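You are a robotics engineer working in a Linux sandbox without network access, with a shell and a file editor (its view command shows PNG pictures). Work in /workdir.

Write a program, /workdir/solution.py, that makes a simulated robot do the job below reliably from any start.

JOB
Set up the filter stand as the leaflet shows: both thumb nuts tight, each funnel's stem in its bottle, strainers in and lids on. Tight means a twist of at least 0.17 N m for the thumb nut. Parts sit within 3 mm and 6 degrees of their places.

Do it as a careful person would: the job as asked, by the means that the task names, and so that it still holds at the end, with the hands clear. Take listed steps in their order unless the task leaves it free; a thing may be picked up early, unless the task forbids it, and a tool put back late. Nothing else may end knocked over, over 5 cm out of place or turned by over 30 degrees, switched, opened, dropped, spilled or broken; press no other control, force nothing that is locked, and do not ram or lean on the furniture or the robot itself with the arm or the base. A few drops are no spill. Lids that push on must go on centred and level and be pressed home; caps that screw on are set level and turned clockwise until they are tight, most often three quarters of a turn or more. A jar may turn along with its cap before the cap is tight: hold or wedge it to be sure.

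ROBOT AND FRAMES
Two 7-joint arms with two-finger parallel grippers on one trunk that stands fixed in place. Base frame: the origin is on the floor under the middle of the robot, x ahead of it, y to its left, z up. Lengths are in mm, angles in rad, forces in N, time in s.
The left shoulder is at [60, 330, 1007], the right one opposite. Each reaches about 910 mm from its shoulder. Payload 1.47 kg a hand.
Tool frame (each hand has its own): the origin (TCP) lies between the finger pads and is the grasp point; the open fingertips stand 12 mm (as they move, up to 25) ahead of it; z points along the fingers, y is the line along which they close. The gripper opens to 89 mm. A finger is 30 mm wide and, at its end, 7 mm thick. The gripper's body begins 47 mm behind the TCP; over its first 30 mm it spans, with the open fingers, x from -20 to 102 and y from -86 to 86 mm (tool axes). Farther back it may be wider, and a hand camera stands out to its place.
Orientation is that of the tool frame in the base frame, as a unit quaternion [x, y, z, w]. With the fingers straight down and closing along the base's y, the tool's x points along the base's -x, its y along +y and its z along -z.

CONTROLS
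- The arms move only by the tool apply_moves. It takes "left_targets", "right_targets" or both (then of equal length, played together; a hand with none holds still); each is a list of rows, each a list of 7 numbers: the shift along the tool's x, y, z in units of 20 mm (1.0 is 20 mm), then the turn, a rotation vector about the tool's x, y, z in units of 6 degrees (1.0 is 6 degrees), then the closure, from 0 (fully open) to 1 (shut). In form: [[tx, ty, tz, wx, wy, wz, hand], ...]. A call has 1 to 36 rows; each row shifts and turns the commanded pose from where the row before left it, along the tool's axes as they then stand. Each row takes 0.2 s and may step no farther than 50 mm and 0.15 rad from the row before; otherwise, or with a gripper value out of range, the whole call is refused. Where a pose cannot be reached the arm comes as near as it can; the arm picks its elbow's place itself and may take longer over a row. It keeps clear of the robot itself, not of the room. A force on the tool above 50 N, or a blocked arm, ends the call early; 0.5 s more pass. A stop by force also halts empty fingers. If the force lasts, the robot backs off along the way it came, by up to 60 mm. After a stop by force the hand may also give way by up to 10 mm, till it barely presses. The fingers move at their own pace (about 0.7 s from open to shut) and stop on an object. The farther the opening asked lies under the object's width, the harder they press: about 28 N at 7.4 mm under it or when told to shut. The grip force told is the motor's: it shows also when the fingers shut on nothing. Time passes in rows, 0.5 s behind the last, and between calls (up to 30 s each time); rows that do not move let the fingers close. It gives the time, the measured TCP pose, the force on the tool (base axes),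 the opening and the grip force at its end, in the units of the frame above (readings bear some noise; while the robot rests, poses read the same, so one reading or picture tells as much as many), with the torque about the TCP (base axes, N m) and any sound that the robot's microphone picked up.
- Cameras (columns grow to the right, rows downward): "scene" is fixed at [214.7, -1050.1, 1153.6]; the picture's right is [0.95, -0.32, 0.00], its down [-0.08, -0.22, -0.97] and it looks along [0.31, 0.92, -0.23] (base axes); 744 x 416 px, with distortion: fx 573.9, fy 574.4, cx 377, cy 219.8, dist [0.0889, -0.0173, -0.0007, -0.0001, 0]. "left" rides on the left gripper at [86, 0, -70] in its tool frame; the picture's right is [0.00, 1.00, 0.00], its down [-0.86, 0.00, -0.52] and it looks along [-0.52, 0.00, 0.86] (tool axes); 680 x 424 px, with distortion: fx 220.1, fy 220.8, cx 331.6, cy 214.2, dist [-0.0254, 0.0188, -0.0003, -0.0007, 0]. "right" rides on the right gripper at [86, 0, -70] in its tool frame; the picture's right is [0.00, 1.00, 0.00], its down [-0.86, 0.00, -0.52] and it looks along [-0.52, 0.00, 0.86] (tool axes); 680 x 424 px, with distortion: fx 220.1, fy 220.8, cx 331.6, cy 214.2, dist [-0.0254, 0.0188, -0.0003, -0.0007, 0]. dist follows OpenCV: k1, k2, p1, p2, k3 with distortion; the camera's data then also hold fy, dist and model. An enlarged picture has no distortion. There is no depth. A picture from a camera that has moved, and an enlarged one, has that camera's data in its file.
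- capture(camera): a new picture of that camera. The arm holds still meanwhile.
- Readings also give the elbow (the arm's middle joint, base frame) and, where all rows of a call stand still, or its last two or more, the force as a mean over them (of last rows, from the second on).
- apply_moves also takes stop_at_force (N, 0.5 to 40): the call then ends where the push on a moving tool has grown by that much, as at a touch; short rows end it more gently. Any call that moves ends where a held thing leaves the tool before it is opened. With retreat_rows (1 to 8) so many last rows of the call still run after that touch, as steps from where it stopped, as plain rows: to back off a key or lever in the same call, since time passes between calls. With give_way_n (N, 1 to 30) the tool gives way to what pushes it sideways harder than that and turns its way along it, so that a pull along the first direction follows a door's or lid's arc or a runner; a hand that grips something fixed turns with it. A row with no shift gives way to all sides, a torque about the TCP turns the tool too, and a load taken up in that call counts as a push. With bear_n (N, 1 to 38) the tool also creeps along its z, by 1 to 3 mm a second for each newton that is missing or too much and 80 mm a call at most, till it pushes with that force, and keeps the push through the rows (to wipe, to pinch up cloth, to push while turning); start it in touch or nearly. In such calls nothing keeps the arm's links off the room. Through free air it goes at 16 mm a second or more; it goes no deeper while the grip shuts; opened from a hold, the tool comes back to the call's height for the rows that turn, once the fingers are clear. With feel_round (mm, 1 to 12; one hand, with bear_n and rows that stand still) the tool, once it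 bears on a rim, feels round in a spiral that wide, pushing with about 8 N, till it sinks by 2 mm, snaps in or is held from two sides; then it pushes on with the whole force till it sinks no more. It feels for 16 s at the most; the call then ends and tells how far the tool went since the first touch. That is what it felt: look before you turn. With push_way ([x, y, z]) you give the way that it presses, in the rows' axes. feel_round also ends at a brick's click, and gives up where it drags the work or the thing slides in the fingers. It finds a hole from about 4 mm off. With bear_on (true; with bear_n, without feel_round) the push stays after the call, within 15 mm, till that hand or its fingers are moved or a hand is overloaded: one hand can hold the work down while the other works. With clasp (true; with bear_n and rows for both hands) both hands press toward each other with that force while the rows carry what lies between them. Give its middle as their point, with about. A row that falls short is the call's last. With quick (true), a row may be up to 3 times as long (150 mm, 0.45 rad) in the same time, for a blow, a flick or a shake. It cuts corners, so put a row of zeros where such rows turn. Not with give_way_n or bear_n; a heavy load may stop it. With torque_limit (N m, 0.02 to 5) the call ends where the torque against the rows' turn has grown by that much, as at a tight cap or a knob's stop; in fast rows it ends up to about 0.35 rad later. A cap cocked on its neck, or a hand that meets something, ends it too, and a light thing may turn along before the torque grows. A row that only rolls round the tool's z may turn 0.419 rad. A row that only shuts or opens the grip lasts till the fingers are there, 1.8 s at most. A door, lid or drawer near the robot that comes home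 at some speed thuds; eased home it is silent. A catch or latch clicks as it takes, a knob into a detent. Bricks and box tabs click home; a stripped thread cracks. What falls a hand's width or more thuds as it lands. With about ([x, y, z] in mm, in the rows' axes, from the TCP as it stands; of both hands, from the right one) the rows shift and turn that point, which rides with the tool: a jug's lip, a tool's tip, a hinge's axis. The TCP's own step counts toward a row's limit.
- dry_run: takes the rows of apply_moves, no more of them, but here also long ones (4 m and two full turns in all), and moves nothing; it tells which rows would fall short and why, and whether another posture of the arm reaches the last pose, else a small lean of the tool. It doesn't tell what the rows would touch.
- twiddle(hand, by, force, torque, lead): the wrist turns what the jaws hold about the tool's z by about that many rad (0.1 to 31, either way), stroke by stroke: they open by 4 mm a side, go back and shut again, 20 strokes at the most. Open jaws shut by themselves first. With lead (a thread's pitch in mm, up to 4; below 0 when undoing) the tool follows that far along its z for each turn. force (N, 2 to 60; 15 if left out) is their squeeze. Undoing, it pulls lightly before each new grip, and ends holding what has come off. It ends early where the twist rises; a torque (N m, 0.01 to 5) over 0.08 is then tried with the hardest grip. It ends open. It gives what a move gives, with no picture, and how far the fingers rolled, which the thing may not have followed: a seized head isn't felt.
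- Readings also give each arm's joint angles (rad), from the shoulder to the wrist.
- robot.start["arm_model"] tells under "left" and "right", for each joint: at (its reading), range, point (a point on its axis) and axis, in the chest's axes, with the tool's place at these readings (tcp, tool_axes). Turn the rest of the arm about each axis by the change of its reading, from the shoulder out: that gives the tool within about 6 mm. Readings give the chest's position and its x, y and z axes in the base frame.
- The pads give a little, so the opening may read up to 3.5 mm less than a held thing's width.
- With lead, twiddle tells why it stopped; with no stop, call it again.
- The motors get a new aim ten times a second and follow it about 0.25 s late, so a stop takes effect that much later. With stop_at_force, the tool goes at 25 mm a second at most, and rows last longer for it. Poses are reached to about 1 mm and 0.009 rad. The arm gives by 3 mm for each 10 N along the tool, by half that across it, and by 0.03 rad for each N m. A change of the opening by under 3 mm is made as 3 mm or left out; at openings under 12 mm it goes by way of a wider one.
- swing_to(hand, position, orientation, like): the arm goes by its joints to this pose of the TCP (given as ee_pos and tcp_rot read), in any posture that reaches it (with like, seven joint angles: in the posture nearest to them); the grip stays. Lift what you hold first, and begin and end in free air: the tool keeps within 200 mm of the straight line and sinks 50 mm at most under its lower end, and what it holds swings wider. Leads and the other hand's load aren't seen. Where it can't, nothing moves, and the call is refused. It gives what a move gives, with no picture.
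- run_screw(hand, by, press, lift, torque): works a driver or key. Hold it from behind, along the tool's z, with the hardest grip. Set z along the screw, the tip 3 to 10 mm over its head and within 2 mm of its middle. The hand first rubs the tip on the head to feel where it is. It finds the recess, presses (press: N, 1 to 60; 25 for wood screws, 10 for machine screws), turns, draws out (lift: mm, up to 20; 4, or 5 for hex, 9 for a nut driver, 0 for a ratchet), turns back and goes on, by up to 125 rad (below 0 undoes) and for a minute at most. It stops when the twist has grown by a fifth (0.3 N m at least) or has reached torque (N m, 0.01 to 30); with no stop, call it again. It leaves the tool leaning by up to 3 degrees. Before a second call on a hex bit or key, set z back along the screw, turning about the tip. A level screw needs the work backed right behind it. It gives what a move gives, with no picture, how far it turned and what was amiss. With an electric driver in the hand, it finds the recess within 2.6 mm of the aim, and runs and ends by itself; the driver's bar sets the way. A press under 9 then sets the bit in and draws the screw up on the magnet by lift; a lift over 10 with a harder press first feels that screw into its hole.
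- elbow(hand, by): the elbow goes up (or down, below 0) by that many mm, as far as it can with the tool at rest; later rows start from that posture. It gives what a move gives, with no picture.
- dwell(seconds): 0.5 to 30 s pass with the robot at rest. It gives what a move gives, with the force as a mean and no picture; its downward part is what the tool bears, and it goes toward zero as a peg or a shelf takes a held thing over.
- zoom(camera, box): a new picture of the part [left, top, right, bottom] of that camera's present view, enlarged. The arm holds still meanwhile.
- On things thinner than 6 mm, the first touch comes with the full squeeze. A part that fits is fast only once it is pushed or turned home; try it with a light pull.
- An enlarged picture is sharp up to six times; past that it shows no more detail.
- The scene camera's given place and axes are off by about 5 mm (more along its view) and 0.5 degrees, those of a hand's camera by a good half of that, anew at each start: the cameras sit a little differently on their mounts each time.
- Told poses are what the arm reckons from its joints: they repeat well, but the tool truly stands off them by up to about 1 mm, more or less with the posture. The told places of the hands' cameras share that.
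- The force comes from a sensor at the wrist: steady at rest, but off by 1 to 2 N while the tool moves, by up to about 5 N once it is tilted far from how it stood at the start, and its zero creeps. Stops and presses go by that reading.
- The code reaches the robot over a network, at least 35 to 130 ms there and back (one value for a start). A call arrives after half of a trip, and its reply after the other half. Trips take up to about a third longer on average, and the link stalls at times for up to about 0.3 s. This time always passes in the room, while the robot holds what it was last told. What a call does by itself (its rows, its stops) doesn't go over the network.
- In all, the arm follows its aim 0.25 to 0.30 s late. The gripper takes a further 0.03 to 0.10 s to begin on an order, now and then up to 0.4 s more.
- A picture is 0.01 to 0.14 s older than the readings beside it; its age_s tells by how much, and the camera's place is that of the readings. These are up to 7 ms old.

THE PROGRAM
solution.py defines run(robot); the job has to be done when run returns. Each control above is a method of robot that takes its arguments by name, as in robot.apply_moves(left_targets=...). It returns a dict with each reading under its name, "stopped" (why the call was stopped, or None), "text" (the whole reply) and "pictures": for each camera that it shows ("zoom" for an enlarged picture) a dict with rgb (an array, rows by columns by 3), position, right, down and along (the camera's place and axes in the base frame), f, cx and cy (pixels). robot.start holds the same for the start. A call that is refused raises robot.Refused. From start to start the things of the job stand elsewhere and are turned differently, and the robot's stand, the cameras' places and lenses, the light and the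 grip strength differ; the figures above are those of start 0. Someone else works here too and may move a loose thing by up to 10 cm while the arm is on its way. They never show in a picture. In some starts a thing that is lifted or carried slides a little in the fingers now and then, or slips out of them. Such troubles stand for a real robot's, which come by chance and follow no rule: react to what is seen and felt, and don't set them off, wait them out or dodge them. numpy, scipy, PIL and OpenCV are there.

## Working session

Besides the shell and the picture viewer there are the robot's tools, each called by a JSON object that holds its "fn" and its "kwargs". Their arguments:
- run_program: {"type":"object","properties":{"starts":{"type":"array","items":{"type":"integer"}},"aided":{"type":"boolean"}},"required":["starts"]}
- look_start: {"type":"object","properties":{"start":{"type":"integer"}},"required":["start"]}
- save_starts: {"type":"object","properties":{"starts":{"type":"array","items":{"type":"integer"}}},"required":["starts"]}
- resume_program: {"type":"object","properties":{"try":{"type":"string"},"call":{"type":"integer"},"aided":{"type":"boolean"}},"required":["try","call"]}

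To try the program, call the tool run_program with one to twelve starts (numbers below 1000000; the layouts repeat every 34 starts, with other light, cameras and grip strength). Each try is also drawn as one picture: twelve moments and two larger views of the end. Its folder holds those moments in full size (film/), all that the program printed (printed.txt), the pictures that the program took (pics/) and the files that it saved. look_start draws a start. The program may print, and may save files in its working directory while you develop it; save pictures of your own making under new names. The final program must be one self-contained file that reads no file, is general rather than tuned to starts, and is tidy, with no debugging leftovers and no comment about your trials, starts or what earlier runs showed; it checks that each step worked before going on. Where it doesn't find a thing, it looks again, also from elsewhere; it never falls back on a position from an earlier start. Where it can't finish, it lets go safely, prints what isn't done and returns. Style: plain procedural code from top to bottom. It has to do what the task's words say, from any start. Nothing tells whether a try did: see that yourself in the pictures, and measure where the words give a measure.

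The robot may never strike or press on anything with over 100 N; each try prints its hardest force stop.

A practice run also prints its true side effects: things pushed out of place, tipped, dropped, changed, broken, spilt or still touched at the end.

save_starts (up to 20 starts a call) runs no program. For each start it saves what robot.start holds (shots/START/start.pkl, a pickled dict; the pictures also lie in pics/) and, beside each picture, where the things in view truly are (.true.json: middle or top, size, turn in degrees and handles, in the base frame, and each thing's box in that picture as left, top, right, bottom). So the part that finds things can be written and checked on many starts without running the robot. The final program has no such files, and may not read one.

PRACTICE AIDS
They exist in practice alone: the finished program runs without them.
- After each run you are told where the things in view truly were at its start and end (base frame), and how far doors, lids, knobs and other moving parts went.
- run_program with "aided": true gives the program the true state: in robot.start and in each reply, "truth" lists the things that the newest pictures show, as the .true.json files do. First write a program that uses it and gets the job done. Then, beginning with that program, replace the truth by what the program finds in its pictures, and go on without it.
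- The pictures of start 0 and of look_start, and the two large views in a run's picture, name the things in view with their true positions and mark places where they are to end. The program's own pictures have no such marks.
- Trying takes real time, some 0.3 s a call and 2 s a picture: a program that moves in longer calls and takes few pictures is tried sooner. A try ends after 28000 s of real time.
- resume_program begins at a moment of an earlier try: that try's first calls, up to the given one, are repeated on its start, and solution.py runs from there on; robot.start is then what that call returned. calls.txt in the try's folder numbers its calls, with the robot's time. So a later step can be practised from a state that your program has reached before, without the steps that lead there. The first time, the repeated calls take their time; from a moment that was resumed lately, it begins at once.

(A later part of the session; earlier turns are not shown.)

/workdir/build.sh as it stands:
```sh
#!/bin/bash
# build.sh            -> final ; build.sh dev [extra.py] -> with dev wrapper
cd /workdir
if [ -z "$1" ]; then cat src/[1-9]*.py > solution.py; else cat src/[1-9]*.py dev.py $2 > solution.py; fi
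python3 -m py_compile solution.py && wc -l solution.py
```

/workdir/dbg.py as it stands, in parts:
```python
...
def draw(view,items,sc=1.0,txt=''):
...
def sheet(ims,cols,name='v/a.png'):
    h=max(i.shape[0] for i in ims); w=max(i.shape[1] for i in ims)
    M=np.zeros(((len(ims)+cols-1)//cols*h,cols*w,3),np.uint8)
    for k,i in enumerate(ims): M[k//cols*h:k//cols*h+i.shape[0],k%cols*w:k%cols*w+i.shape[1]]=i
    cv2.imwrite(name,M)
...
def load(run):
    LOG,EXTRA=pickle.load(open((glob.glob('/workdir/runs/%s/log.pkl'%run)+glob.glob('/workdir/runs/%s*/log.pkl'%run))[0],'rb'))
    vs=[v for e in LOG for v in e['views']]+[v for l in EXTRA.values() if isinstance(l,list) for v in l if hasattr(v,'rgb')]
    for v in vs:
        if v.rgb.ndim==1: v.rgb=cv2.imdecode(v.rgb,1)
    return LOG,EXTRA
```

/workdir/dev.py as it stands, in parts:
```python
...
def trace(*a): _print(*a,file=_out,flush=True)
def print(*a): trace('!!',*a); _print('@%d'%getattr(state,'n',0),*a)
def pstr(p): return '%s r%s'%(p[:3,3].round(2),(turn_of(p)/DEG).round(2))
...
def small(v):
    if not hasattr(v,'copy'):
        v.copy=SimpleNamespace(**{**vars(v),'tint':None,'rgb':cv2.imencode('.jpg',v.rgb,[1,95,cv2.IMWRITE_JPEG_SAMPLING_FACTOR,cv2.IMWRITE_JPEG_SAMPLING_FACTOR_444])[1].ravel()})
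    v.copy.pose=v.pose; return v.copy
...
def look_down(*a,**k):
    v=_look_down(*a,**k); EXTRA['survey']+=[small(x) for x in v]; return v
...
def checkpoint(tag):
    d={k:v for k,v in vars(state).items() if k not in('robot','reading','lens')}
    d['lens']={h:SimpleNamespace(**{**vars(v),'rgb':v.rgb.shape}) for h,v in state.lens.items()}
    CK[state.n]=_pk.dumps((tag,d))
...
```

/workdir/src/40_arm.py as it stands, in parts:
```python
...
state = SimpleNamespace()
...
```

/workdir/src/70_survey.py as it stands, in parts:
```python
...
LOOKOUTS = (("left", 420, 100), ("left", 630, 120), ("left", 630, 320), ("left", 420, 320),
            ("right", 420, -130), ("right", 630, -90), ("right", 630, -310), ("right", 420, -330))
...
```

```bash
cd /workdir && cat src/80_job.py src/90_run.py dev.py xq.py x1.py st.sh sf.py lib.py dbg.py
```

```text
# ---------------------------------------------------------------- moving a part to its place

# Where to aim, try by try, toward the camera's side and across. The camera can't tell how a post's foot swings its way.
ASIDES = ((0, 0), (0, 0), (1, 0), (-1, 0), (0, 1), (0, -1), (2, 0), (-2, 0), (0, 2), (0, -2))
POST_ASIDES = [(0, 0)] + [(sign * 1.3 * i, 0) for i in range(1, 8) for sign in (1, -1)]


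def all_of(kind):
    return [item for item in state.things if item.kind == kind]


def placed_at(kind, side):
    return next(item for item in all_of(kind) if item.placed and item.side == side)


def refit(item, views, freedoms, pivot=None):
    """Brings a thing's pose up to date, with more freedom where that fits clearly better; tells whether it shows."""
    others = [other for other in state.things if other is not item]
    best = 0.0, item.pose
    for freedom in freedoms:
        pose, score, _ = fit(item.kind, item.pose, views, freedom, others, pivot,
                             spacing=1.0 if item.kind in ("nut", "post") else 2.0)
        if score > 1.15 * best[0]:
            best = score, pose
    if best[0] > 0.24:
        item.pose = best[1]
    return best[0] > 0.24


def seen_loose(hand, part):
    """Looks at a part that is about to be taken."""
    if part.kind == "bridge":
        freedoms = [free(4, 4, 2, 3, 2, 1.5, part.pose)]
    elif lean_of(part.pose) > 2 * DEG:
        freedoms = [free(4, 4, 2, 4, 4)]
    else:
        freedoms = [free(5, 5, yaw=2 * (part.kind == "post"))]
    return refit(part, [look_at(hand, part.kind, part.pose)], freedoms)


def seat_of(kind, side):
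    """Where a part belongs, going by the part on which it rests."""
    base = all_of("base")[0].pose
    if kind in ("bottle", "post"):
        return base @ frame((side * BOTTLE_X, 0, 18) if kind == "bottle" else (side * POST_X, 0, 6))
    if kind in ("bridge", "nut"):
        studs = [carry(placed_at("post", end).pose, (0, 0, 170)) for end in (-1, 1)]
        x, y, _ = studs[1] - studs[0]
        if kind == "nut":
            return upright(*studs[(side + 1) // 2][:2], TABLE + 164.5, yaw_of(base))
        return upright(*(studs[0] + studs[1])[:2] / 2, TABLE + 152.5, np.arctan2(y, x))
    if kind == "funnel":
        bridge = all_of("bridge")[0].pose
        holes = carry(bridge, [(-BOTTLE_X, 0, 0), (BOTTLE_X, 0, 0)])
        hole = holes[norm(holes - seat_of("bottle", side)[:3, 3]).argmin()]
        return upright(*hole[:2], TABLE + 96.5, yaw_of(base))
    under = placed_at("funnel" if kind == "strainer" else "strainer", side)
    return upright(*carry(under.pose, (0, 0, height_of(under.kind)))[:2],
                   TABLE + (138.3 if kind == "strainer" else 183.2), yaw_of(base))


def look_at_seat(hand, kind, side):
    """Measures anew the part on which a part is to rest."""
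    seat = seat_of(kind, side)
    if kind in ("bridge", "nut"):
        posts = all_of("post") if kind == "bridge" else [placed_at("post", side)]
        under = min(posts, key=lambda post: norm(carry(post.pose, (0, 0, 170)) - carry(tool_of(hand), (86, 0, 0))))
        view = close_up(hand, carry(under.pose, [(0, 0, 150), (0, 0, 170)]), 14)
        freedoms, pivot = [free(4, 4), free(9, 9)], None
    else:
        below = {"bottle": "base", "post": "base", "funnel": "bridge", "strainer": "funnel", "lid": "strainer"}[kind]
        under = placed_at(below, side) if COUNTS[below] == 2 else all_of(below)[0]
        pivot = np.r_[seat[:2, 3], under.pose[2, 3] + height_of(below)]
        view = close_up(hand, pivot + 40 * np.array([(1, 0, 0), (-1, 0, 0), (0, 1, 0), (0, -1, 0)]))
        yaw = 0.6 * (COUNTS[below] == 1)
        freedoms = [free(3, 3, yaw=yaw), free(10, 10, yaw=6 * yaw)]
    before = under.pose
    if not refit(under, [view], freedoms, pivot):
        raise Trouble(f"the place for the {kind} is not seen")
    for item in state.things:
        if item is not under and (item.placed or item.kind == "base"):
            item.pose = under.pose @ inverse(before) @ item.pose


def grip(part, goal):
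    """Shuts a hand on a part; gives that hand, and the tool's pose with the part at its goal."""
    kind, width, stays = part.kind, GRIPS[part.kind][0], goal is part.pose
    for _ in range(4):
        choice, pick, place = choose_grip(part, part.pose if stays else goal)
        pick = place if stays else pick
        hand, planned = choice[0], part.pose
        state.closure[hand] = closure_for(width + 16)
        travel(hand, within_reach(hand, shifted(pick, (rise_over(kind) + 25) * UP), 633))
        if not seen_loose(hand, part):
            search_for(part)
        elif norm((part.pose - planned)[:3, 3]) < 7:
            break
    else:
        raise Trouble(f"the {kind} is not where it was seen")
    hold = inverse(planned) @ pick
    slide(hand, shifted(part.pose @ hold, (rise_over(kind) + 6) * UP))
    if drive(hand, steps_to(state.aim[hand], part.pose @ hold, 5) + [part.pose @ hold], stop_at_force=6):
        part.failed.append(choice)
        raise Trouble(f"the fingers met something on their way to the {kind}")
    if seen_loose(hand, part) and norm(((part.pose @ hold) - tool_of(hand))[:2, 3]) > 0.7:
        settle(hand, part.pose @ hold, tolerance=0.7)
    set_opening(hand, width + 3, *[width - 9] * 3)
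    if abs(width_of(hand) - width + 1) > 3.5:
        part.failed.append(choice)
        raise Trouble(f"the fingers did not shut on the {kind}")
    part.in_hand = inverse(tool_of(hand)) @ part.pose
    part.in_hand = shifted(part.in_hand, (0, -carry(part.in_hand, (0, 0, GRIPS[kind][1] + 6))[1], 0))
    part.taken_at, state.held[hand] = tool_of(hand), part
    return hand, place


def look_in_hand(hand, part):
    """Measures how a part sits in the fingers."""
    tool = tool_of(hand)
    part.pose = tool @ part.in_hand
    freedoms = [free(2, 1.5, 2, 1, 2, 1 * (part.kind == "bridge"), tool), free(8, 2, 12, 2, 14, 2, tool)]
    if part.kind == "post":
        along = upright(0, 0, 0, heading_of(tool))
        freedoms = [free(0, 1.5, 3, 1, axes=along), free(6, 2, 12, 2, axes=along)]
    if not refit(part, [look_at(hand, part.kind, part.pose, 10)], freedoms, carry(tool, (0, 0, 12))):
        raise Trouble(f"the {part.kind} is not seen in the fingers")
    part.in_hand = inverse(tool) @ part.pose


def tool_at_seat(part, side, near):
    """The tool's pose that puts the held part in its seat, turned as nearly like the given pose as may be."""
    seat = seat_of(part.kind, side)
    turn = wrap(yaw_of(near @ part.in_hand) - yaw_of(seat))
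    step = {"post": np.pi / 2, "bridge": np.pi}.get(part.kind)
    return seat @ frame(turn=(np.round(turn / step) * step if step else turn) * UP) @ inverse(part.in_hand)


def hover_over(kind, place):
    """The tool's pose over a place from which the camera sees the seat past the held part."""
    back = 0 if kind in ("bottle", "post", "bridge") else 70 * place[:3, 2] * (1, 1, 0)
    return shifted(place, (ENTRY[kind] + 26) * UP - back) @ frame((0, 50 * (kind == "bridge"), 0))


def insert(hand, part, side, place):
    """Takes a held part to its seat and lowers it in; where it lands too high, tries again, then ever farther aside."""
    kind, entry = part.kind, ENTRY[part.kind]
    for number, aside in enumerate(POST_ASIDES if kind == "post" else ASIDES):
        if number < 2 or number % 5 == 0:
            travel(hand, within_reach(hand, hover_over(kind, place), 633))
            look_in_hand(hand, part)
            look_at_seat(hand, kind, side)
            place = tool_at_seat(part, side, place)
        aim = shifted(place, carry(upright(0, 0, 0, heading_of(place)), (*aside, 0)))
        if norm((aim - state.aim[hand])[:2, 3]) > 15:
            slide(hand, shifted(aim, (entry + 20) * UP))
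        settle(hand, shifted(aim, (entry + 4) * UP), part.in_hand[:3, 3])
        low = 5.5 if kind == "nut" else -4
        near = shifted(aim, min(entry, 20) * UP)
        poses = steps_to(state.aim[hand], near, 5 if entry > 30 else 2) + steps_to(near, shifted(aim, low * UP), 2)
        drive(hand, poses + poses[-1:], stop_at_force=6 if kind == "nut" else 8)
        part.pose = tool_of(hand) @ part.in_hand
        if (tool_of(hand) - place)[2, 3] < {"nut": entry - 1.8, "post": 6}.get(kind, 2.8):
            return
        slide(hand, shifted(tool_of(hand), ((place - tool_of(hand))[2, 3] + entry + 5) * UP), 8)
    raise Trouble(f"the {kind} does not go into its place")


def let_go(hand, part):
    """Opens the fingers without moving the part, and draws them up clear of it."""
    slide(hand, tool_of(hand))
    state.held[hand] = None
    set_opening(hand, *[GRIPS[part.kind][0] + 9] * 3)
    slide(hand, shifted(state.aim[hand], (rise_over(part.kind) + 6) * UP), 10)


def sits_well(hand, part, side):
    """Looks whether a part that was let go is in its seat."""
    slide(hand, within_reach(hand, shifted(state.aim[hand], 20 * UP), 633))
    seat = seat_of(part.kind, side)
    part.pose = upright(*part.pose[:2, 3], seat[2, 3], yaw_of(part.pose))
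    freedoms = [free(2, 2, yaw=0.5 * (part.kind == "bridge")), free(5, 5, 8, 6, 6, 2 * (part.kind == "bridge"))]
    if part.kind == "post":
        freedoms = [free(4, 4)]
    return (refit(part, [look_at(hand, part.kind, part.pose)], freedoms) and norm((part.pose - seat)[:2, 3]) < 5
            and -6 < (part.pose - seat)[2, 3] < 3 and lean_of(part.pose) < 4 * DEG)


def round_stud(start, axis, step, sink=0.0):
    """The poses of one clockwise stroke about an upright axis."""
    shares = np.linspace(0, 1, int(np.ceil(2 * STROKE / step)) + 1)
    return [shifted(turned(start, -2 * STROKE * t * UP, axis), -t * sink * UP) for t in shares]


def screw_down(hand, nut):
    """Swings the hand about the stud: lightly holding the nut until it drags, then firmly until it is tight."""
    width, start, state.held[hand] = GRIPS["nut"][0], tool_of(hand), None
    axis = (start @ nut.in_hand)[:3, 3]
    lowest, sink = start[2, 3] - (axis[2] - TABLE - 164.5) + 1, PITCH * STROKE / np.pi
    dragged = 0
    for _ in range(40):
        set_opening(hand, *[width - 1.5] * 2)
        glide(hand, round_stud(start, axis, 0.14, sink)[1:])
        twist = twist_of(hand)
        set_opening(hand, *[width + 9] * 2)
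        dragged = dragged + 1 if twist - twist_of(hand) > 0.035 else 0
        start = shifted(start, -min(sink, start[2, 3] - lowest) * UP)
        glide(hand, round_stud(start, axis, 0.14)[::-1])
        if dragged == 2:
            break
    for _ in range(4):
        idle, hardest = twist_of(hand), 0.0
        set_opening(hand, width + 3, *[width - 9] * 3)
        for pose in round_stud(start, axis, 0.04)[1:]:
            glide(hand, [pose])
            hardest = max(hardest, twist_of(hand) - idle)
            if hardest > 0.27:
                break
        if hardest > 0.21:
            return
        set_opening(hand, *[width + 9] * 2)
        glide(hand, round_stud(start, axis, 0.14)[::-1])
    raise Trouble("the nut does not come tight")


def mount(kind, side):
    """Puts a part of this kind in its place, with new tries where a step fails."""
    seat = seat_of(kind, side)
    part = min((item for item in all_of(kind) if not item.placed), key=lambda item: norm((item.pose - seat)[:2, 3]))
    for _ in range(5):
        try:
            seat = seat_of(kind, side)
            on_stud = kind == "nut" and norm((part.pose - seat)[:3, 3] * (2, 2, 1)) < 12
            hand, place = grip(part, part.pose if on_stud else seat)
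            if not on_stud:
                slide(hand, shifted(state.aim[hand], draw_out(part) * UP), 10)
                insert(hand, part, side, place)
            if kind == "nut":
                screw_down(hand, part)
            let_go(hand, part)
            if sits_well(hand, part, side):
                part.placed, part.side = True, side
                return
            print(f"The {kind} does not sit well.")
        except Trouble as trouble:
            print(f"With a {kind}: {trouble}.")
            free_hands()
    raise Trouble(f"a {kind} could not be put in its place")


def free_hands():
    """Puts back what a hand holds, and draws the open fingers up."""
    hand = state.busy
    part = hand and state.held[hand]
    if part:
        place = part.taken_at
        travel(hand, within_reach(hand, shifted(place, 80 * UP), 633))
        drive(hand, steps_to(state.aim[hand], shifted(place, -UP), 3), stop_at_force=5)
        part.pose = tool_of(hand) @ part.in_hand
        let_go(hand, part)
    elif hand:
        set_opening(hand, *[max(width_of(hand), 88.8 * (1 - state.closure[hand])) + 6] * 2)
        slide(hand, within_reach(hand, shifted(state.aim[hand], 60 * UP), 633), 10)

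# ---------------------------------------------------------------- the job

def begin(robot):
    start = robot.start
    state.robot, state.reading, state.model = robot, start, start["arm_model"]
    state.chest = np.array(start["chest position"], float)
    state.aim = {hand: tool_of(hand) for hand in HANDS}
    state.closure, state.held = dict.fromkeys(HANDS, 0.0), dict.fromkeys(HANDS)
    state.correction, state.calibrated = {hand: np.eye(4) for hand in HANDS}, set()
    state.lens = {hand: make_view(start["pictures"][hand], np.eye(4)) for hand in HANDS}
    state.mount = {hand: inverse(tool_of(hand)) @ state.lens[hand].told for hand in HANDS}
    state.things, state.busy, state.surveyed = [], "right", False


def run(robot):
    begin(robot)
    steps = [(kind, order) for kind in ("bottle", "post", "bridge", "nut", "funnel", "strainer", "lid")
             for order in (1, -1)[:COUNTS[kind]]]
    try:
        survey()
        far = 1 if all_of("base")[0].pose[0, 0] > 0 else -1
        while steps:
            mount(steps[0][0], steps[0][1] * far)
            steps.pop(0)
        print("The filter stand is set up.")
    except (Trouble, robot.Refused) as trouble:
        print(f"Stopped: {trouble}. Not done: {', '.join(kind for kind, _ in steps)}.")
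    if state.busy:
        park(state.busy)


# ======== development wrapper
import pickle as _pk, time as _tm, os as _os, sys as _sys, copy as _cp, traceback as _tb
LOG=[]; VERBOSE=[True]; EXTRA={'survey':[]}; SHORT=[]
np.set_printoptions(suppress=True,linewidth=250,precision=2)
_out=open('trace.txt','w'); _print=print
def trace(*a): _print(*a,file=_out,flush=True)
def print(*a): trace('!!',*a); _print('@%d'%getattr(state,'n',0),*a)
def pstr(p): return '%s r%s'%(p[:3,3].round(2),(turn_of(p)/DEG).round(2))
_call=call
def call(control,**k):
    r=_call(control,**k); state.n=getattr(state,'n',0)+1
    ex=[l for l in r['text'].split('\n') if not l.startswith(('left_','right_','time','chest','left joints','right joints','stops so','hardest'))]
    if control not in('zoom','capture'):
        h=k.get('hand') or ('left' if 'left_targets' in k else 'right' if 'right_targets' in k else state.busy or 'right')
        fn=[f.name for f in _tb.extract_stack()[:-1] if f.name not in('drive','glide','slide','<listcomp>')][-1]
        trace('   #%d %.0fs %s %s'%(state.n,r['time'],fn,h[0]),len(k.get(h+'_targets',[])),r[h+'_ee_pos'],'F',r[h+'_force'],'T',r[h+'_torque'],'w',r[h+'_gripper_width'],r[h+'_gripper_force'],'Ey',int(r[h+'_elbow'][1]),'J',np.round(r[h+'_joint angles'],1),ex or '')
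    return r
_make_view=make_view
def make_view(*a,**k):
    v=_make_view(*a,**k); v.n=getattr(state,'n',0); return v
def small(v):
    if not hasattr(v,'copy'):
        v.copy=SimpleNamespace(**{**vars(v),'tint':None,'rgb':cv2.imencode('.jpg',v.rgb,[1,95,cv2.IMWRITE_JPEG_SAMPLING_FACTOR,cv2.IMWRITE_JPEG_SAMPLING_FACTOR_444])[1].ravel()})
    v.copy.pose=v.pose; return v.copy
_T0=_tm.time()
_fit=fit
def fit(kind,pose,views,freedom,others=(),pivot=None,spacing=2.0):
    r=_fit(kind,pose,views,freedom,others,pivot,spacing)
    if not views: return r
    LOG.append(dict(kind=kind,start=pose,views=[small(v) for v in views],freedom=np.array(freedom),others=[SimpleNamespace(kind=o.kind,pose=o.pose.copy()) for o in others],k=dict(pivot=pivot,spacing=spacing),result=r))
    fn=[f.name for f in _tb.extract_stack()[:-1] if f.name not in('refit','<listcomp>')][-1]
    trace('  fit%d @%d'%(len(LOG)-1,views[-1].n),fn,kind,pstr(r[0]),'d',(r[0]-pose)[:3,3].round(1),'s %.2f n %d'%r[1:])
    return r
_look_down=look_down
def look_down(*a,**k):
    v=_look_down(*a,**k); EXTRA['survey']+=[small(x) for x in v]; return v
_choose=choose_grip
def choose_grip(part,goal):
    t=_tm.time(); r=_choose(part,goal); trace(' grip',r[0][0],'tilt %.0f along %d'%(r[0][1]/DEG,r[0][2]),'head %.0f %.0f'%(heading_of(r[1])/DEG,heading_of(r[2])/DEG),'%.1fs'%(_tm.time()-t)); return r
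_lih=look_in_hand
def look_in_hand(hand,part):
    a=part.in_hand; _lih(hand,part); D=part.in_hand@inverse(a); trace(' inhand',(carry(D,(0,0,12))-(0,0,12)).round(2),(turn_of(D)/DEG).round(2))
_insert=insert
def insert(hand,part,side,place):
    _insert(hand,part,side,place); trace(' depth',(part.pose-seat_of(part.kind,side))[:3,3].round(2))
def checkpoint(tag):
    d={k:v for k,v in vars(state).items() if k not in('robot','reading','lens')}
    d['lens']={h:SimpleNamespace(**{**vars(v),'rgb':v.rgb.shape}) for h,v in state.lens.items()}
    CK[state.n]=_pk.dumps((tag,d))
CK={}
def restore(robot,run,n):
    import glob
    tag,d=_pk.loads(_pk.load(open(glob.glob('/workdir/runs/%s*/ck.pkl'%run)[0],'rb'))[n])
    vars(state).update(d); state.robot=robot; state.reading=robot.start
    for v in state.lens.values(): v.rgb=np.zeros(v.rgb,np.uint8)
    return tag
_mount=mount
def mount(kind,side):
    trace('=====',kind,side,'@%d'%state.n,'real %.0f cpu %.0f rss %d'%(_tm.time()-_T0,_tm.process_time(),__import__('resource').getrusage(0).ru_maxrss/1000)); checkpoint(('mount',kind,side)); _mount(kind,side)
_screw=screw_down
def screw_down(hand,nut,*a):
    trace('== screw @%d'%state.n); checkpoint(('screw',hand,*a)); _screw(hand,nut,*a)
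def dump():
    _pk.dump((LOG,EXTRA),open('log.pkl','wb')); _pk.dump(CK,open('ck.pkl','wb'))
NAMES={'filter stand base':'base','funnel bridge':'bridge','square post':'post','catch bottle':'bottle','plastic funnel':'funnel','cone strainer':'strainer','strainer lid':'lid','thumb nut':'nut','funnel rack':'rack'}
def true_things(tr):
    return [thing(NAMES[t['name']],upright(t['centre'][0],t['centre'][1],t['foot_top_z'][0],t['yaw']*DEG)) for t in tr if t['name'] in NAMES]
_run=run
def run(robot):
    try: _run(robot)
    finally: dump()

# quick scan: no screwing, stop at the first failed search
def screw_down(hand,nut): state.held[hand]=None
_sw=sits_well
def sits_well(hand,part,side): return part.kind=='nut' or _sw(hand,part,side)
_sf=search_for
def search_for(part):
    trace('== search @%d'%state.n); checkpoint(('search',part.kind))
    try:
        k=part.kind
        if k=='post':
            for l in LOOKOUTS: look_down(*l)
        _sf(part); print('found',part.kind,pstr(part.pose))
    except Trouble as t:
        print('search failed',part.kind,pstr(part.pose)); raise SystemExit

def run(robot):
    try:
        tag=restore(robot,'015',167); hand='right'
        nut=state.held[hand]; state.held[hand]=None
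        width, start = GRIPS['nut'][0], tool_of(hand)
        axis, sink = carry(start @ nut.in_hand, (0, 0, 0)), PITCH * STROKE / np.pi
        lowest = start[2, 3] - (axis[2] - TABLE - 164.5) + 1
        tz=lambda: state.reading[hand+'_torque'][2]
        def nz():
            r=robot.zoom(camera='scene',box=[330,150,560,330]); return [(t['centre'],t['yaw']) for t in r['truth'] if t['name']=='thumb nut' and t['centre'][2]>850]
        n=0
        for count in range(34):
            set_opening(hand, width-1.5, width-1.5); g=state.reading[hand+'_gripper_force']
            glide(hand, round_stud(start, axis, -2 * STROKE, 0.14, sink)); a=tz(); f=force_of(hand); g2=state.reading[hand+'_gripper_force']
            set_opening(hand, width + 9, width + 9); b=tz()
            start = shifted(start, -min(sink, start[2, 3] - lowest) * UP)
            glide(hand, round_stud(start, axis, -2*STROKE, 0.14)[::-1]+[start])
            _print(count,'grip',g,g2,'Tz',a,b,'F',f,'z',round(start[2,3],1),nz() if count%4==0 or count>20 else '')
            n+= a-b>0.1
            if n>=1: break
        set_opening(hand, width + 3, *[width - 9] * 3); b=tz()
        for i in range(45):
            glide(hand, round_stud(start, axis, -0.03*(i+1), 1)[-1:]); _print(i,tz(),state.reading[hand+'_torque'],width_of(hand),round(heading_of(tool_of(hand))/DEG,1), [l for l in state.reading['text'].split('\n') if 'sound' in l or 'heard' in l],end=' | ')
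            if tz()-b>0.45: break
        set_opening(hand, width + 9, width + 9); _print(tz(),nz())
    finally: dump()
#!/bin/bash
# st.sh run [from-regex] [to-regex] : compact trace
f=$(ls -d /workdir/runs/$1* | head -1)/trace.txt
sed -n "/${2:-.}/,/${3:-ZZZZ}/p" $f | sed 's/ T \[[^]]*\]//; s/; the commanded pose.*//; s/  */ /g' | cut -c1-${W:-200}
# sf.py run cols scale idx...  (idx 'r12' = raw)
from lib import *
import sys
LOG,_=load(sys.argv[1]); ims=[]
for a in sys.argv[4:]:
    e=LOG[int(a.lstrip('r'))]
    ims.append(draw(e['views'][-1],[] if a[0]=='r' else [(e['kind'],e['result'][0],e['others'])],float(sys.argv[3]),'%s %s %.2f'%(a,e['kind'],e['result'][1])))
sheet(ims,int(sys.argv[2]))
import glob
for _f in sorted(glob.glob('/workdir/src/[1-9]*.py'))+['/workdir/dbg.py']: exec(compile(open(_f).read(),_f,'exec'))
import pickle,glob,time
def draw(view,items,sc=1.0,txt=''):
    im=cv2.resize(view.rgb[...,::-1].copy(),None,fx=sc,fy=sc,interpolation=cv2.INTER_AREA if sc<1 else cv2.INTER_CUBIC)
    for kind,pose,*o in items:
        P,_=outline(kind,carry(inverse(pose),view.pose[:3,3]),1.5); P=carry(pose,P)
        s=in_sight(view,P,o[0] if o else ()); uv,_=project(view,P)
        for (u,v),k in zip((uv+0.5)*sc-0.5,s):
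            if abs(u)<5000 and abs(v)<5000: cv2.circle(im,(int(round(u*8)),int(round(v*8))),6,(0,255,0) if k else (0,0,255),-1,cv2.LINE_AA,3)
    cv2.putText(im,txt,(3,14),0,0.45,(0,0,0),3);cv2.putText(im,txt,(3,14),0,0.45,(0,255,255),1)
    return im
def sheet(ims,cols,name='v/a.png'):
    h=max(i.shape[0] for i in ims); w=max(i.shape[1] for i in ims)
    M=np.zeros(((len(ims)+cols-1)//cols*h,cols*w,3),np.uint8)
    for k,i in enumerate(ims): M[k//cols*h:k//cols*h+i.shape[0],k%cols*w:k%cols*w+i.shape[1]]=i
    cv2.imwrite(name,M)
def pstr(p): return '%s r%s'%(p[:3,3].round(2),(turn_of(p)/DEG).round(2))
def oldview(p,corr=None):
    h=p['hand']; t=frame(p['read'][h+'_ee_pos']); t[:3,:3]=Rotation.from_quat(p['read'][h+'_tcp_rot']).as_matrix()
    return make_view(p,np.eye(4) if corr is None else corr,t,p['read'][h+'_gripper_width'])
np.set_printoptions(suppress=True,linewidth=200)
def load(run):
    LOG,EXTRA=pickle.load(open((glob.glob('/workdir/runs/%s/log.pkl'%run)+glob.glob('/workdir/runs/%s*/log.pkl'%run))[0],'rb'))
    vs=[v for e in LOG for v in e['views']]+[v for l in EXTRA.values() if isinstance(l,list) for v in l if hasattr(v,'rgb')]
    for v in vs:
        if v.rgb.ndim==1: v.rgb=cv2.imdecode(v.rgb,1)
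    return LOG,EXTRA
```

```bash
cd /workdir && W=230 ./st.sh 018_start11 '#27[0-9] ' '#30[0-9] ' | head -60; grep -h '=====' runs/018_start11/trace.txt | tail -3; for s in 4 9 13 14 15; do grep -h '=====' runs/018_start$s/trace.txt | tail -1; done; cat runs/018_start11/printed.txt | head -20
```

```text
 #270 400s let_go l 3 [565.0, 5.3, 947.6] F [-0.2, 0.2, -0.2] w 62.8 0.1 Ey 195 J [ 1. 0.5 -0.5 1.5 0.3 1.2 -0.9] 
 #271 401s sits_well l 2 [564.7, 5.0, 967.6] F [-0.4, -0.1, -0.1] w 63.2 0.0 Ey 195 J [ 1. 0.5 -0.5 1.4 0.3 1.3 -0.9] 
 fit102 @272 sits_well funnel [565.46 7.02 836.5 ] r[ 0. 0. -75.73] d [-0.7 1.4 0. ] s 0.53 n 768
 fit103 @272 sits_well funnel [565.61 6.36 837.21] r[ -0.1 -0.12 -75.73] d [-0.5 0.7 0.7] s 0.59 n 766
===== strainer -1 @272 real 474 cpu 19 rss 325
 grip right tilt 8 along 0 head 30 59 0.8s
 #273 404s travel l 6 [541.2, 87.2, 1087.8] F [-0.3, 0.3, -0.3] w 63.2 0.0 Ey 319 J [ 1. -0. -0.6 1.8 0.2 1.1 -0.6] 
 #274 406s swivel l 0 [541.1, 87.5, 1087.7] F [-0.1, 0.2, 0.0] w 62.8 0.1 Ey 314 J [ 0.6 -0. -0.2 1.8 0.2 1.1 -0.6] 
 #275 409s travel l 13 [484.5, 283.2, 1376.1] F [-1.1, 0.4, -0.2] w 63.2 0.1 Ey 343 J [ 0.1 -0.7 0. 2.1 -0.1 0.6 0.1] 
 #276 410s swivel l 0 [484.6, 283.2, 1376.1] F [-0.8, 0.3, -0.1] w 62.8 0.0 Ey 317 J [-0.1 -0.7 0.1 2.1 0.1 0.6 -0.1] 
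 #277 411s swivel l 0 [484.5, 283.1, 1376.1] F [-1.2, 0.5, 0.0] w 62.8 0.1 Ey 288 J [-0.2 -0.7 0.2 2.1 0.3 0.6 -0.2] 
 #278 412s swivel l 0 [484.2, 283.5, 1376.9] F [-0.7, 0.3, 0.3] w 63.2 0.2 Ey 249 J [-0.4 -0.8 0.3 2.1 0.5 0.7 -0.3] 
 #279 414s swivel l 0 [484.8, 282.9, 1375.8] F [-1.3, 0.1, 0.1] w 62.8 0.2 Ey 210 J [-0.6 -0.8 0.4 2. 0.7 0.8 -0.5] 
 #280 415s swivel l 0 [485.0, 283.2, 1375.6] F [-1.5, 0.5, -0.1] w 62.8 0.0 Ey 114 J [-1.2 -1. 0.5 2. 1.2 1.1 -0.7] 
 #281 416s travel l 2 [479.7, 300.3, 1401.0] F [-1.5, 0.1, -0.1] w 62.8 0.0 Ey 113 J [-1.2 -1. 0.5 2. 1.2 1.1 -0.7] 
 #282 422s travel r 24 [704.6, -27.7, 838.8] F [0.0, 1.2, 0.4] w 70.0 0.2 Ey -237 J [ 0.3 0.9 0.2 1.1 -0.2 1. -0. ] 
 fit104 @283 seen_loose strainer [703.76 -27.19 740. ] r[0. 0. 0.] d [-0.3 -0.7 0. ] s 0.59 n 606
 #284 423s grip r 2 [703.1, -28.4, 820.4] F [-0.1, 1.0, 0.5] w 70.0 0.0 Ey -237 J [ 0.3 0.9 0.2 1.2 -0.2 0.9 -0. ] 
 #285 424s grip r 4 [703.7, -27.9, 805.0] F [0.0, 1.3, 0.3] w 70.0 0.0 Ey -235 J [ 0.3 0.9 0.2 1.2 -0.2 0.9 -0. ] 
 fit105 @286 seen_loose strainer [703.65 -27.44 740. ] r[0. 0. 0.] d [-0.1 -0.2 0. ] s 0.60 n 594
 #287 426s settle r 2 [703.8, -27.8, 805.3] F [0.0, 1.2, 0.5] w 70.0 0.0 Ey -235 J [ 0.3 0.9 0.2 1.2 -0.2 0.9 -0. ] 
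 #288 427s settle r 2 [703.8, -27.8, 805.3] F [0.0, 1.1, 0.3] w 70.0 0.1 Ey -235 J [ 0.3 0.9 0.2 1.2 -0.2 0.9 -0. ] 
 #289 428s settle r 2 [702.3, -28.1, 805.5] F [-0.2, 1.3, 0.6] w 70.0 0.1 Ey -236 J [ 0.3 0.9 0.2 1.2 -0.2 0.9 -0. ] 
 #290 430s set_opening r 4 [702.3, -28.0, 805.6] F [-0.3, 1.5, 0.9] w 52.4 18.6 Ey -236 J [ 0.3 0.9 0.2 1.2 -0.2 0.9 -0. ] 
 #291 431s mount r 3 [702.6, -28.4, 824.5] F [0.1, 1.3, 0.8] w 45.2 0.1 Ey -237 J [ 0.3 0.9 0.2 1.2 -0.2 1. -0. ] ['stopped in row 3 (right hand): the held thing left the tool
!! With a strainer: the strainer is out of the fingers.
 #292 432s set_opening r 2 [702.5, -28.2, 824.8] F [0.1, 1.4, 0.6] w 51.2 0.0 Ey -237 J [ 0.3 0.9 0.2 1.2 -0.2 1. -0. ] 
 #293 434s free_hands r 7 [702.4, -28.3, 884.8] F [0.1, 1.4, 0.2] w 51.2 0.1 Ey -240 J [ 0.3 0.8 0.2 1.1 -0.1 1.1 -0. ] 
 grip right tilt 8 along 0 head 15 59 0.8s
 #294 436s travel r 3 [703.5, -28.0, 858.2] F [0.2, 1.0, 0.4] w 70.4 0.1 Ey -228 J [ 0.4 0.9 0.1 1.1 -0.1 1.1 0.2] 
 fit106 @295 seen_loose strainer [703.38 -27.65 758.89] r[-0.11 0.45 -0.13] d [0.1 0.1 0. ] s 0.10 n 610
== search @295
 #296 439s travel r 9 [629.8, -90.1, 1059.8] F [-0.2, 1.0, 0.3] w 88.8 0.2 Ey -295 J [ 0.3 0.1 0.1 1.8 -0.2 0.7 0.3] 
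 #299 443s travel r 16 [419.7, -470.3, 1099.5] F [0.1, 1.6, 0.4] w 88.8 0.1 Ey -346 J [ 0. -0.3 -0.3 2. -0.1 1.5 -0.3] 
 #300 447s travel l 13 [607.5, 145.3, 1109.0] F [-0.9, -0.3, 0.3] w 88.8 0.0 Ey 95 J [-1.4 -1. 1.2 1.9 1.2 1.2 -0.5] 
===== funnel -1 @228 real 385 cpu 15 rss 325
===== funnel 1 @255 real 436 cpu 17 rss 325
===== strainer -1 @272 real 474 cpu 19 rss 325
===== lid -1 @309 real 509 cpu 23 rss 321
===== lid 1 @324 real 532 cpu 22 rss 321
===== lid -1 @354 real 566 cpu 23 rss 320
===== lid 1 @334 real 571 cpu 23 rss 327
===== lid -1 @313 real 544 cpu 22 rss 341
@52 found bottle [ 484.34 -301.81  740.  ] r[0. 0. 0.]
@291 With a strainer: the strainer is out of the fingers.
@311 found strainer [576.12 197.73 778.  ] r[0. 0. 0.]
@389 search failed strainer [576.12 197.73 778.  ] r[0. 0. 0.]
```

```bash
cd /workdir && cat > t20.py <<'E'
from lib import *
import sys
LOG,EX=load('018_start11')
V=EX['survey']; print(len(V),[v.n for v in V])
vs=V[20:32]
sheet([draw(v,[],0.7,str(v.n)) for v in vs],3)
E
python3 t20.py; cat shots/11/pics/*scene*.true.json 2>/dev/null | head -c 1500; ls runs/018_start11 runs/018_start11/film
```

```text
56 [11, 12, 17, 18, 20, 21, 26, 27, 32, 33, 37, 38, 40, 41, 43, 44, 48, 49, 51, 52, 297, 298, 310, 311, 324, 325, 327, 328, 332, 333, 338, 339, 342, 343, 345, 346, 348, 349, 351, 352, 358, 359, 361, 362, 368, 369, 375, 376, 379, 380, 382, 383, 385, 386, 388, 389]
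{"time_s": 0.0, "things": [{"name": "filter stand base", "centre": [574.0, -29.0, 752.0], "size": [216.0, 96.0, 24.0], "yaw": -76.0, "tilt": 0, "foot_top_z": [740.0, 764.0], "box": [331, 256, 436, 313]}, {"name": "funnel bridge", "centre": [434.0, -4.0, 756.0], "size": [212.0, 58.0, 12.0], "yaw": -80.0, "tilt": 0, "foot_top_z": [750.0, 762.0], "box": [275, 267, 352, 317]}, {"name": "square post", "centre": [683.0, -205.0, 831.0], "size": [14.0, 14.0, 170.0], "yaw": -102.0, "tilt": 0, "foot_top_z": [746.0, 916.0], "box": [471, 226, 484, 303]}, {"name": "catch bottle", "centre": [552.0, -230.0, 786.0], "size": [48.0, 48.0, 92.0], "yaw": 1.0, "tilt": 0, "foot_top_z": [740.0, 832.0], "box": [410, 285, 438, 342]}, {"name": "plastic funnel", "centre": [647.0, 284.0, 791.0], "size": [54.0, 54.0, 82.0], "yaw": -88.0, "tilt": 0, "foot_top_z": [750.0, 832.0], "box": [339, 198, 360, 209]}, {"name": "cone strainer", "centre": [542.0, 426.0, 765.0], "size": [54.0, 54.0, 51.0], "yaw": 1.0, "tilt": 0, "foot_top_z": [740.0, 791.0], "box": [282, 203, 302, 224]}, {"name": "strainer lid", "centre": [478.0, 331.0, 754.0], "size": [54.0, 54.0, 27.0], "yaw": -169.0, "tilt": 0, "foot_top_z": [740.0, 767.0], "box": [270, 228, 292, 242]}, {"name": "square post", "centre": [670.0, -264.0, 831.0], "size": [14.0, 14.0, 170.0], "yaw": -102.0, "tilt": 0, "foot_top_z": [746.0, 916.0], "box": [484, 237, 501, 319]}, {"name": "catch bottle", "centre": [434.0, -212.0, 786.0], "size": [48.0, 48.0, 92.0], "yaw":runs/018_start11:
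calls.txt
ck.pkl
film
film.png
log.pkl
pics
printed.txt
solution.py
trace.txt

runs/018_start11/film:
00_0s.png
01_24s.png
02_48s.png
03_80s.png
04_106s.png
05_137s.png
06_185s.png
07_229s.png
08_289s.png
09_361s.png
10_447s.png
11_550s.png
```

View /workdir/v/a.png

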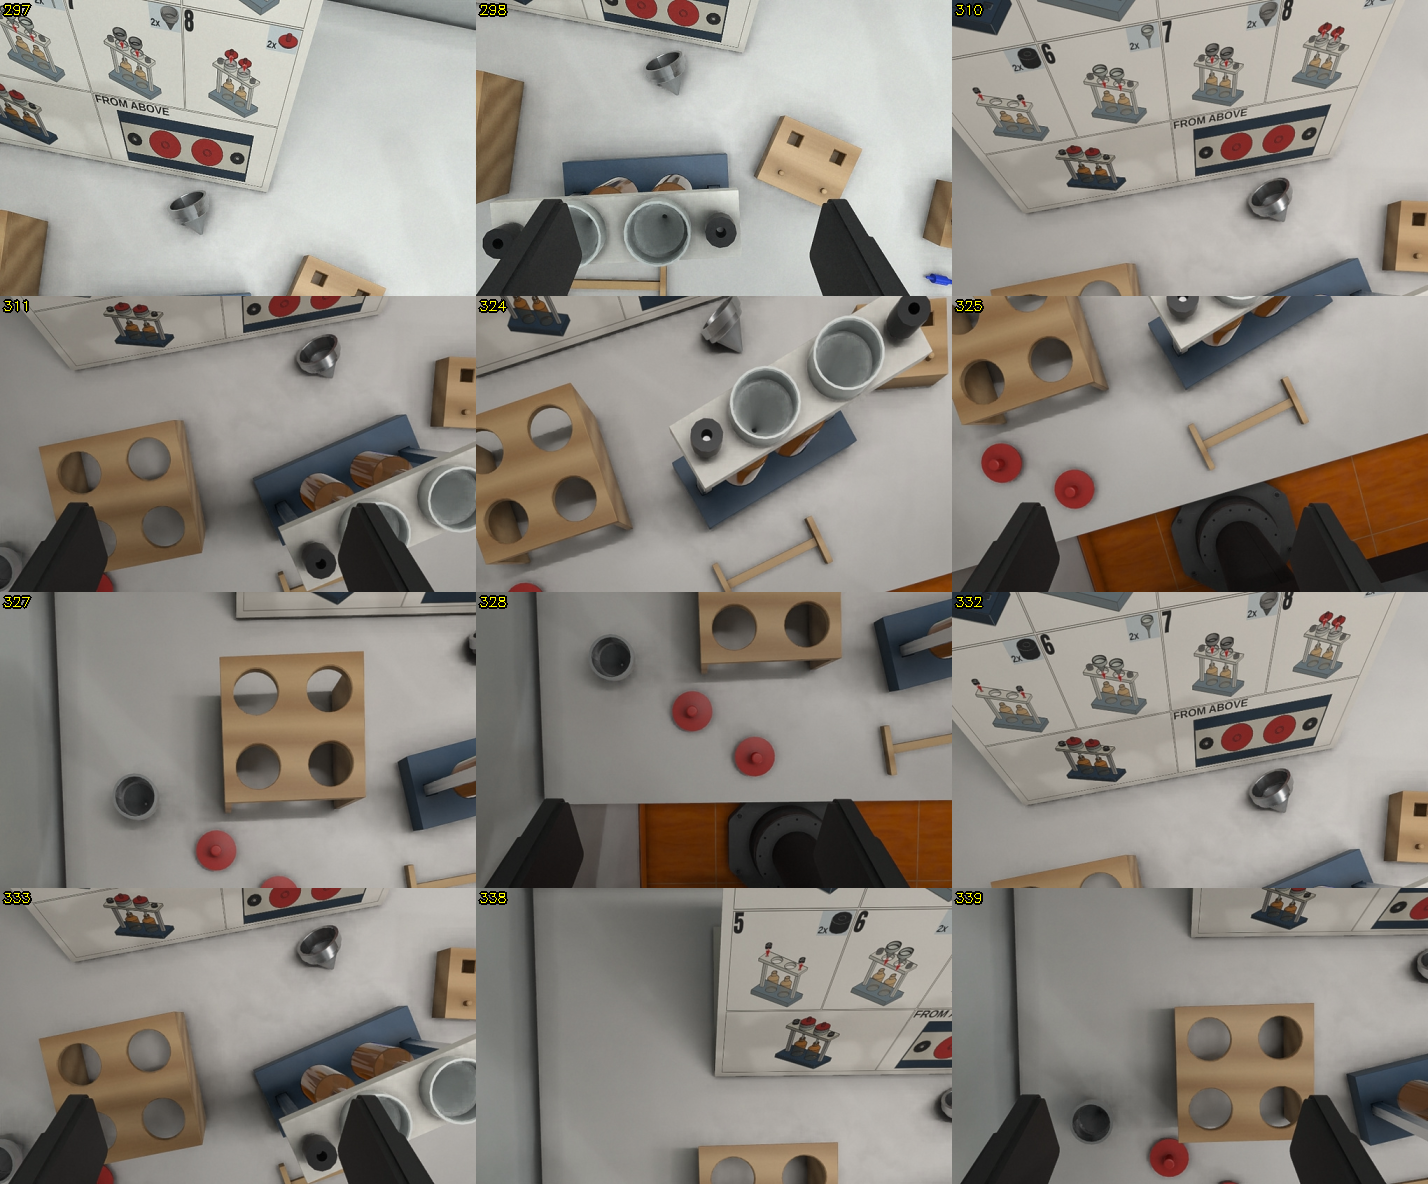

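```bash
cd /workdir && cat > xq.py <<'E'

# quick scan: no screwing; on a search take all lookouts, stop if the part is toppled (needs aided)
def screw_down(hand,nut): state.held[hand]=None
_sw=sits_well
def sits_well(hand,part,side): return part.kind=='nut' or _sw(hand,part,side)
_sf=search_for
def search_for(part):
    trace('== search @%d'%state.n); checkpoint(('search',part.kind))
    tr=state.robot.capture(camera='scene').get('truth',[]); state.n+=1
    top=[t for t in tr if t.get('tilt',0)>8]
    if top or part.kind=='post':
        vs=[v for l in LOOKOUTS for v in look_down(*l)]
        EXTRA['lost']=[small(v) for v in vs]; EXTRA['truth']=tr; EXTRA['known']=[SimpleNamespace(kind=o.kind,pose=o.pose,home=o.home,placed=o.placed) for o in state.things if o is not part]
        print('toppled',part.kind,pstr(part.pose),[(t['name'],t['centre'],t['yaw'],t['tilt']) for t in top]); raise SystemExit
    try:
        _sf(part); print('found',part.kind,pstr(part.pose))
    except Trouble as t:
        print('search failed',part.kind,pstr(part.pose)); raise SystemExit
E
./build.sh dev xq.py; W=200 ./st.sh 018_start15 '#17[6-9] ' '#19[5-9] ' | head -40
```

```text
1438 solution.py
 #176 241s settle r 2 [605.6, -183.3, 945.0] F [-0.2, -0.2, 0.0] w 24.8 25.0 Ey -267 J [ 0.5 0.4 -0.3 1.7 0.1 1.1 -0.9] 
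 #177 243s insert r 6 [606.4, -182.8, 938.0] F [-0.9, -0.2, 4.8] w 24.8 25.2 Ey -267 J [ 0.5 0.4 -0.3 1.7 0.1 1.1 -0.9] 
 depth [0.85 0.6 8.13]
 #178 244s let_go r 2 [606.4, -182.7, 938.1] F [-0.2, 0.0, 0.7] w 24.8 24.4 Ey -266 J [ 0.5 0.4 -0.3 1.7 0.1 1.1 -0.9] 
 #179 246s set_opening r 3 [606.4, -182.8, 938.1] F [-0.1, 0.0, 0.2] w 32.8 0.0 Ey -266 J [ 0.5 0.4 -0.3 1.7 0.1 1.1 -0.9] 
 #180 247s let_go r 3 [606.6, -182.3, 955.9] F [-0.2, -0.1, 0.0] w 32.8 0.1 Ey -267 J [ 0.5 0.4 -0.3 1.6 0.1 1.2 -0.9] 
===== funnel 1 @180 real 300 cpu 14 rss 341
 grip right tilt 16 along 0 head 0 85 0.5s
 #181 251s travel r 14 [722.6, -16.2, 872.0] F [-0.1, 0.0, 0.1] w 70.0 0.1 Ey -172 J [ 0.7 0.9 -0.4 1.1 0.3 0.9 0.4] 
 fit77 @182 seen_loose funnel [723.14 -16.17 740. ] r[0. 0. 0.] d [-1.4 -0.1 0. ] s 0.56 n 812
 #183 252s grip r 2 [721.6, -16.6, 853.6] F [-0.1, -0.1, 0.2] w 70.0 0.1 Ey -169 J [ 0.7 0.9 -0.4 1.2 0.3 0.9 0.4] 
 #184 254s grip r 5 [722.8, -16.2, 840.7] F [-0.1, -0.3, 0.8] w 70.0 0.0 Ey -170 J [ 0.7 0.9 -0.4 1.2 0.3 0.9 0.3] ["stopped in row 5 (right hand): the force on the tool changed by as much as was aske
!! With a funnel: the fingers met something on their way to the funnel.
 #185 255s set_opening r 2 [722.9, -16.2, 840.9] F [-0.1, 0.0, 0.6] w 76.0 0.1 Ey -170 J [ 0.7 0.9 -0.4 1.2 0.3 0.9 0.3] 
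 #186 257s free_hands r 7 [722.5, -15.6, 900.4] F [-0.1, 0.0, 0.2] w 76.0 0.0 Ey -177 J [ 0.7 0.9 -0.4 1.1 0.2 1. 0.4] 
 grip right tilt 8 along 0 head 0 85 0.6s
 #187 259s travel r 2 [721.8, -16.1, 871.4] F [-0.3, -0.1, 0.8] w 70.0 0.2 Ey -183 J [ 0.6 1. -0.4 0.8 0.3 1.2 0.4] 
 fit78 @188 seen_loose funnel [723.26 -16.61 740. ] r[0. 0. 0.] d [ 0.1 -0.4 0. ] s 0.55 n 796
 #189 260s grip r 2 [722.4, -16.5, 851.1] F [-0.2, -0.1, 0.0] w 70.0 0.1 Ey -181 J [ 0.6 1. -0.4 0.9 0.3 1.2 0.4] 
 #190 262s grip r 5 [722.7, -17.0, 832.9] F [0.1, -0.1, 0.3] w 70.0 0.1 Ey -181 J [ 0.6 1.1 -0.4 0.9 0.3 1.1 0.4] 
 fit79 @191 seen_loose funnel [722.95 -16.15 740. ] r[0. 0. 0.] d [-0.3 0.5 0. ] s 0.52 n 804
 #192 263s settle r 2 [721.8, -16.4, 832.9] F [-0.1, -0.1, 0.1] w 70.0 0.0 Ey -180 J [ 0.6 1.1 -0.4 0.9 0.3 1.1 0.4] 
 #193 265s set_opening r 4 [721.8, -16.5, 832.9] F [-0.1, -0.1, 0.2] w 53.6 27.3 Ey -180 J [ 0.6 1.1 -0.4 0.9 0.3 1.1 0.4] 
 #194 266s mount r 3 [722.3, -16.4, 850.7] F [-0.1, 0.0, 0.1] w 53.6 27.3 Ey -182 J [ 0.6 1. -0.4 0.9 0.3 1.2 0.4] 
 #195 271s travel r 18 [615.4, -68.2, 1023.3] F [-0.1, -0.2, 0.1] w 53.6 28.0 Ey -254 J [ 0.5 0.4 -0.2 1.3 0.2 1.3 -1.2] 
```

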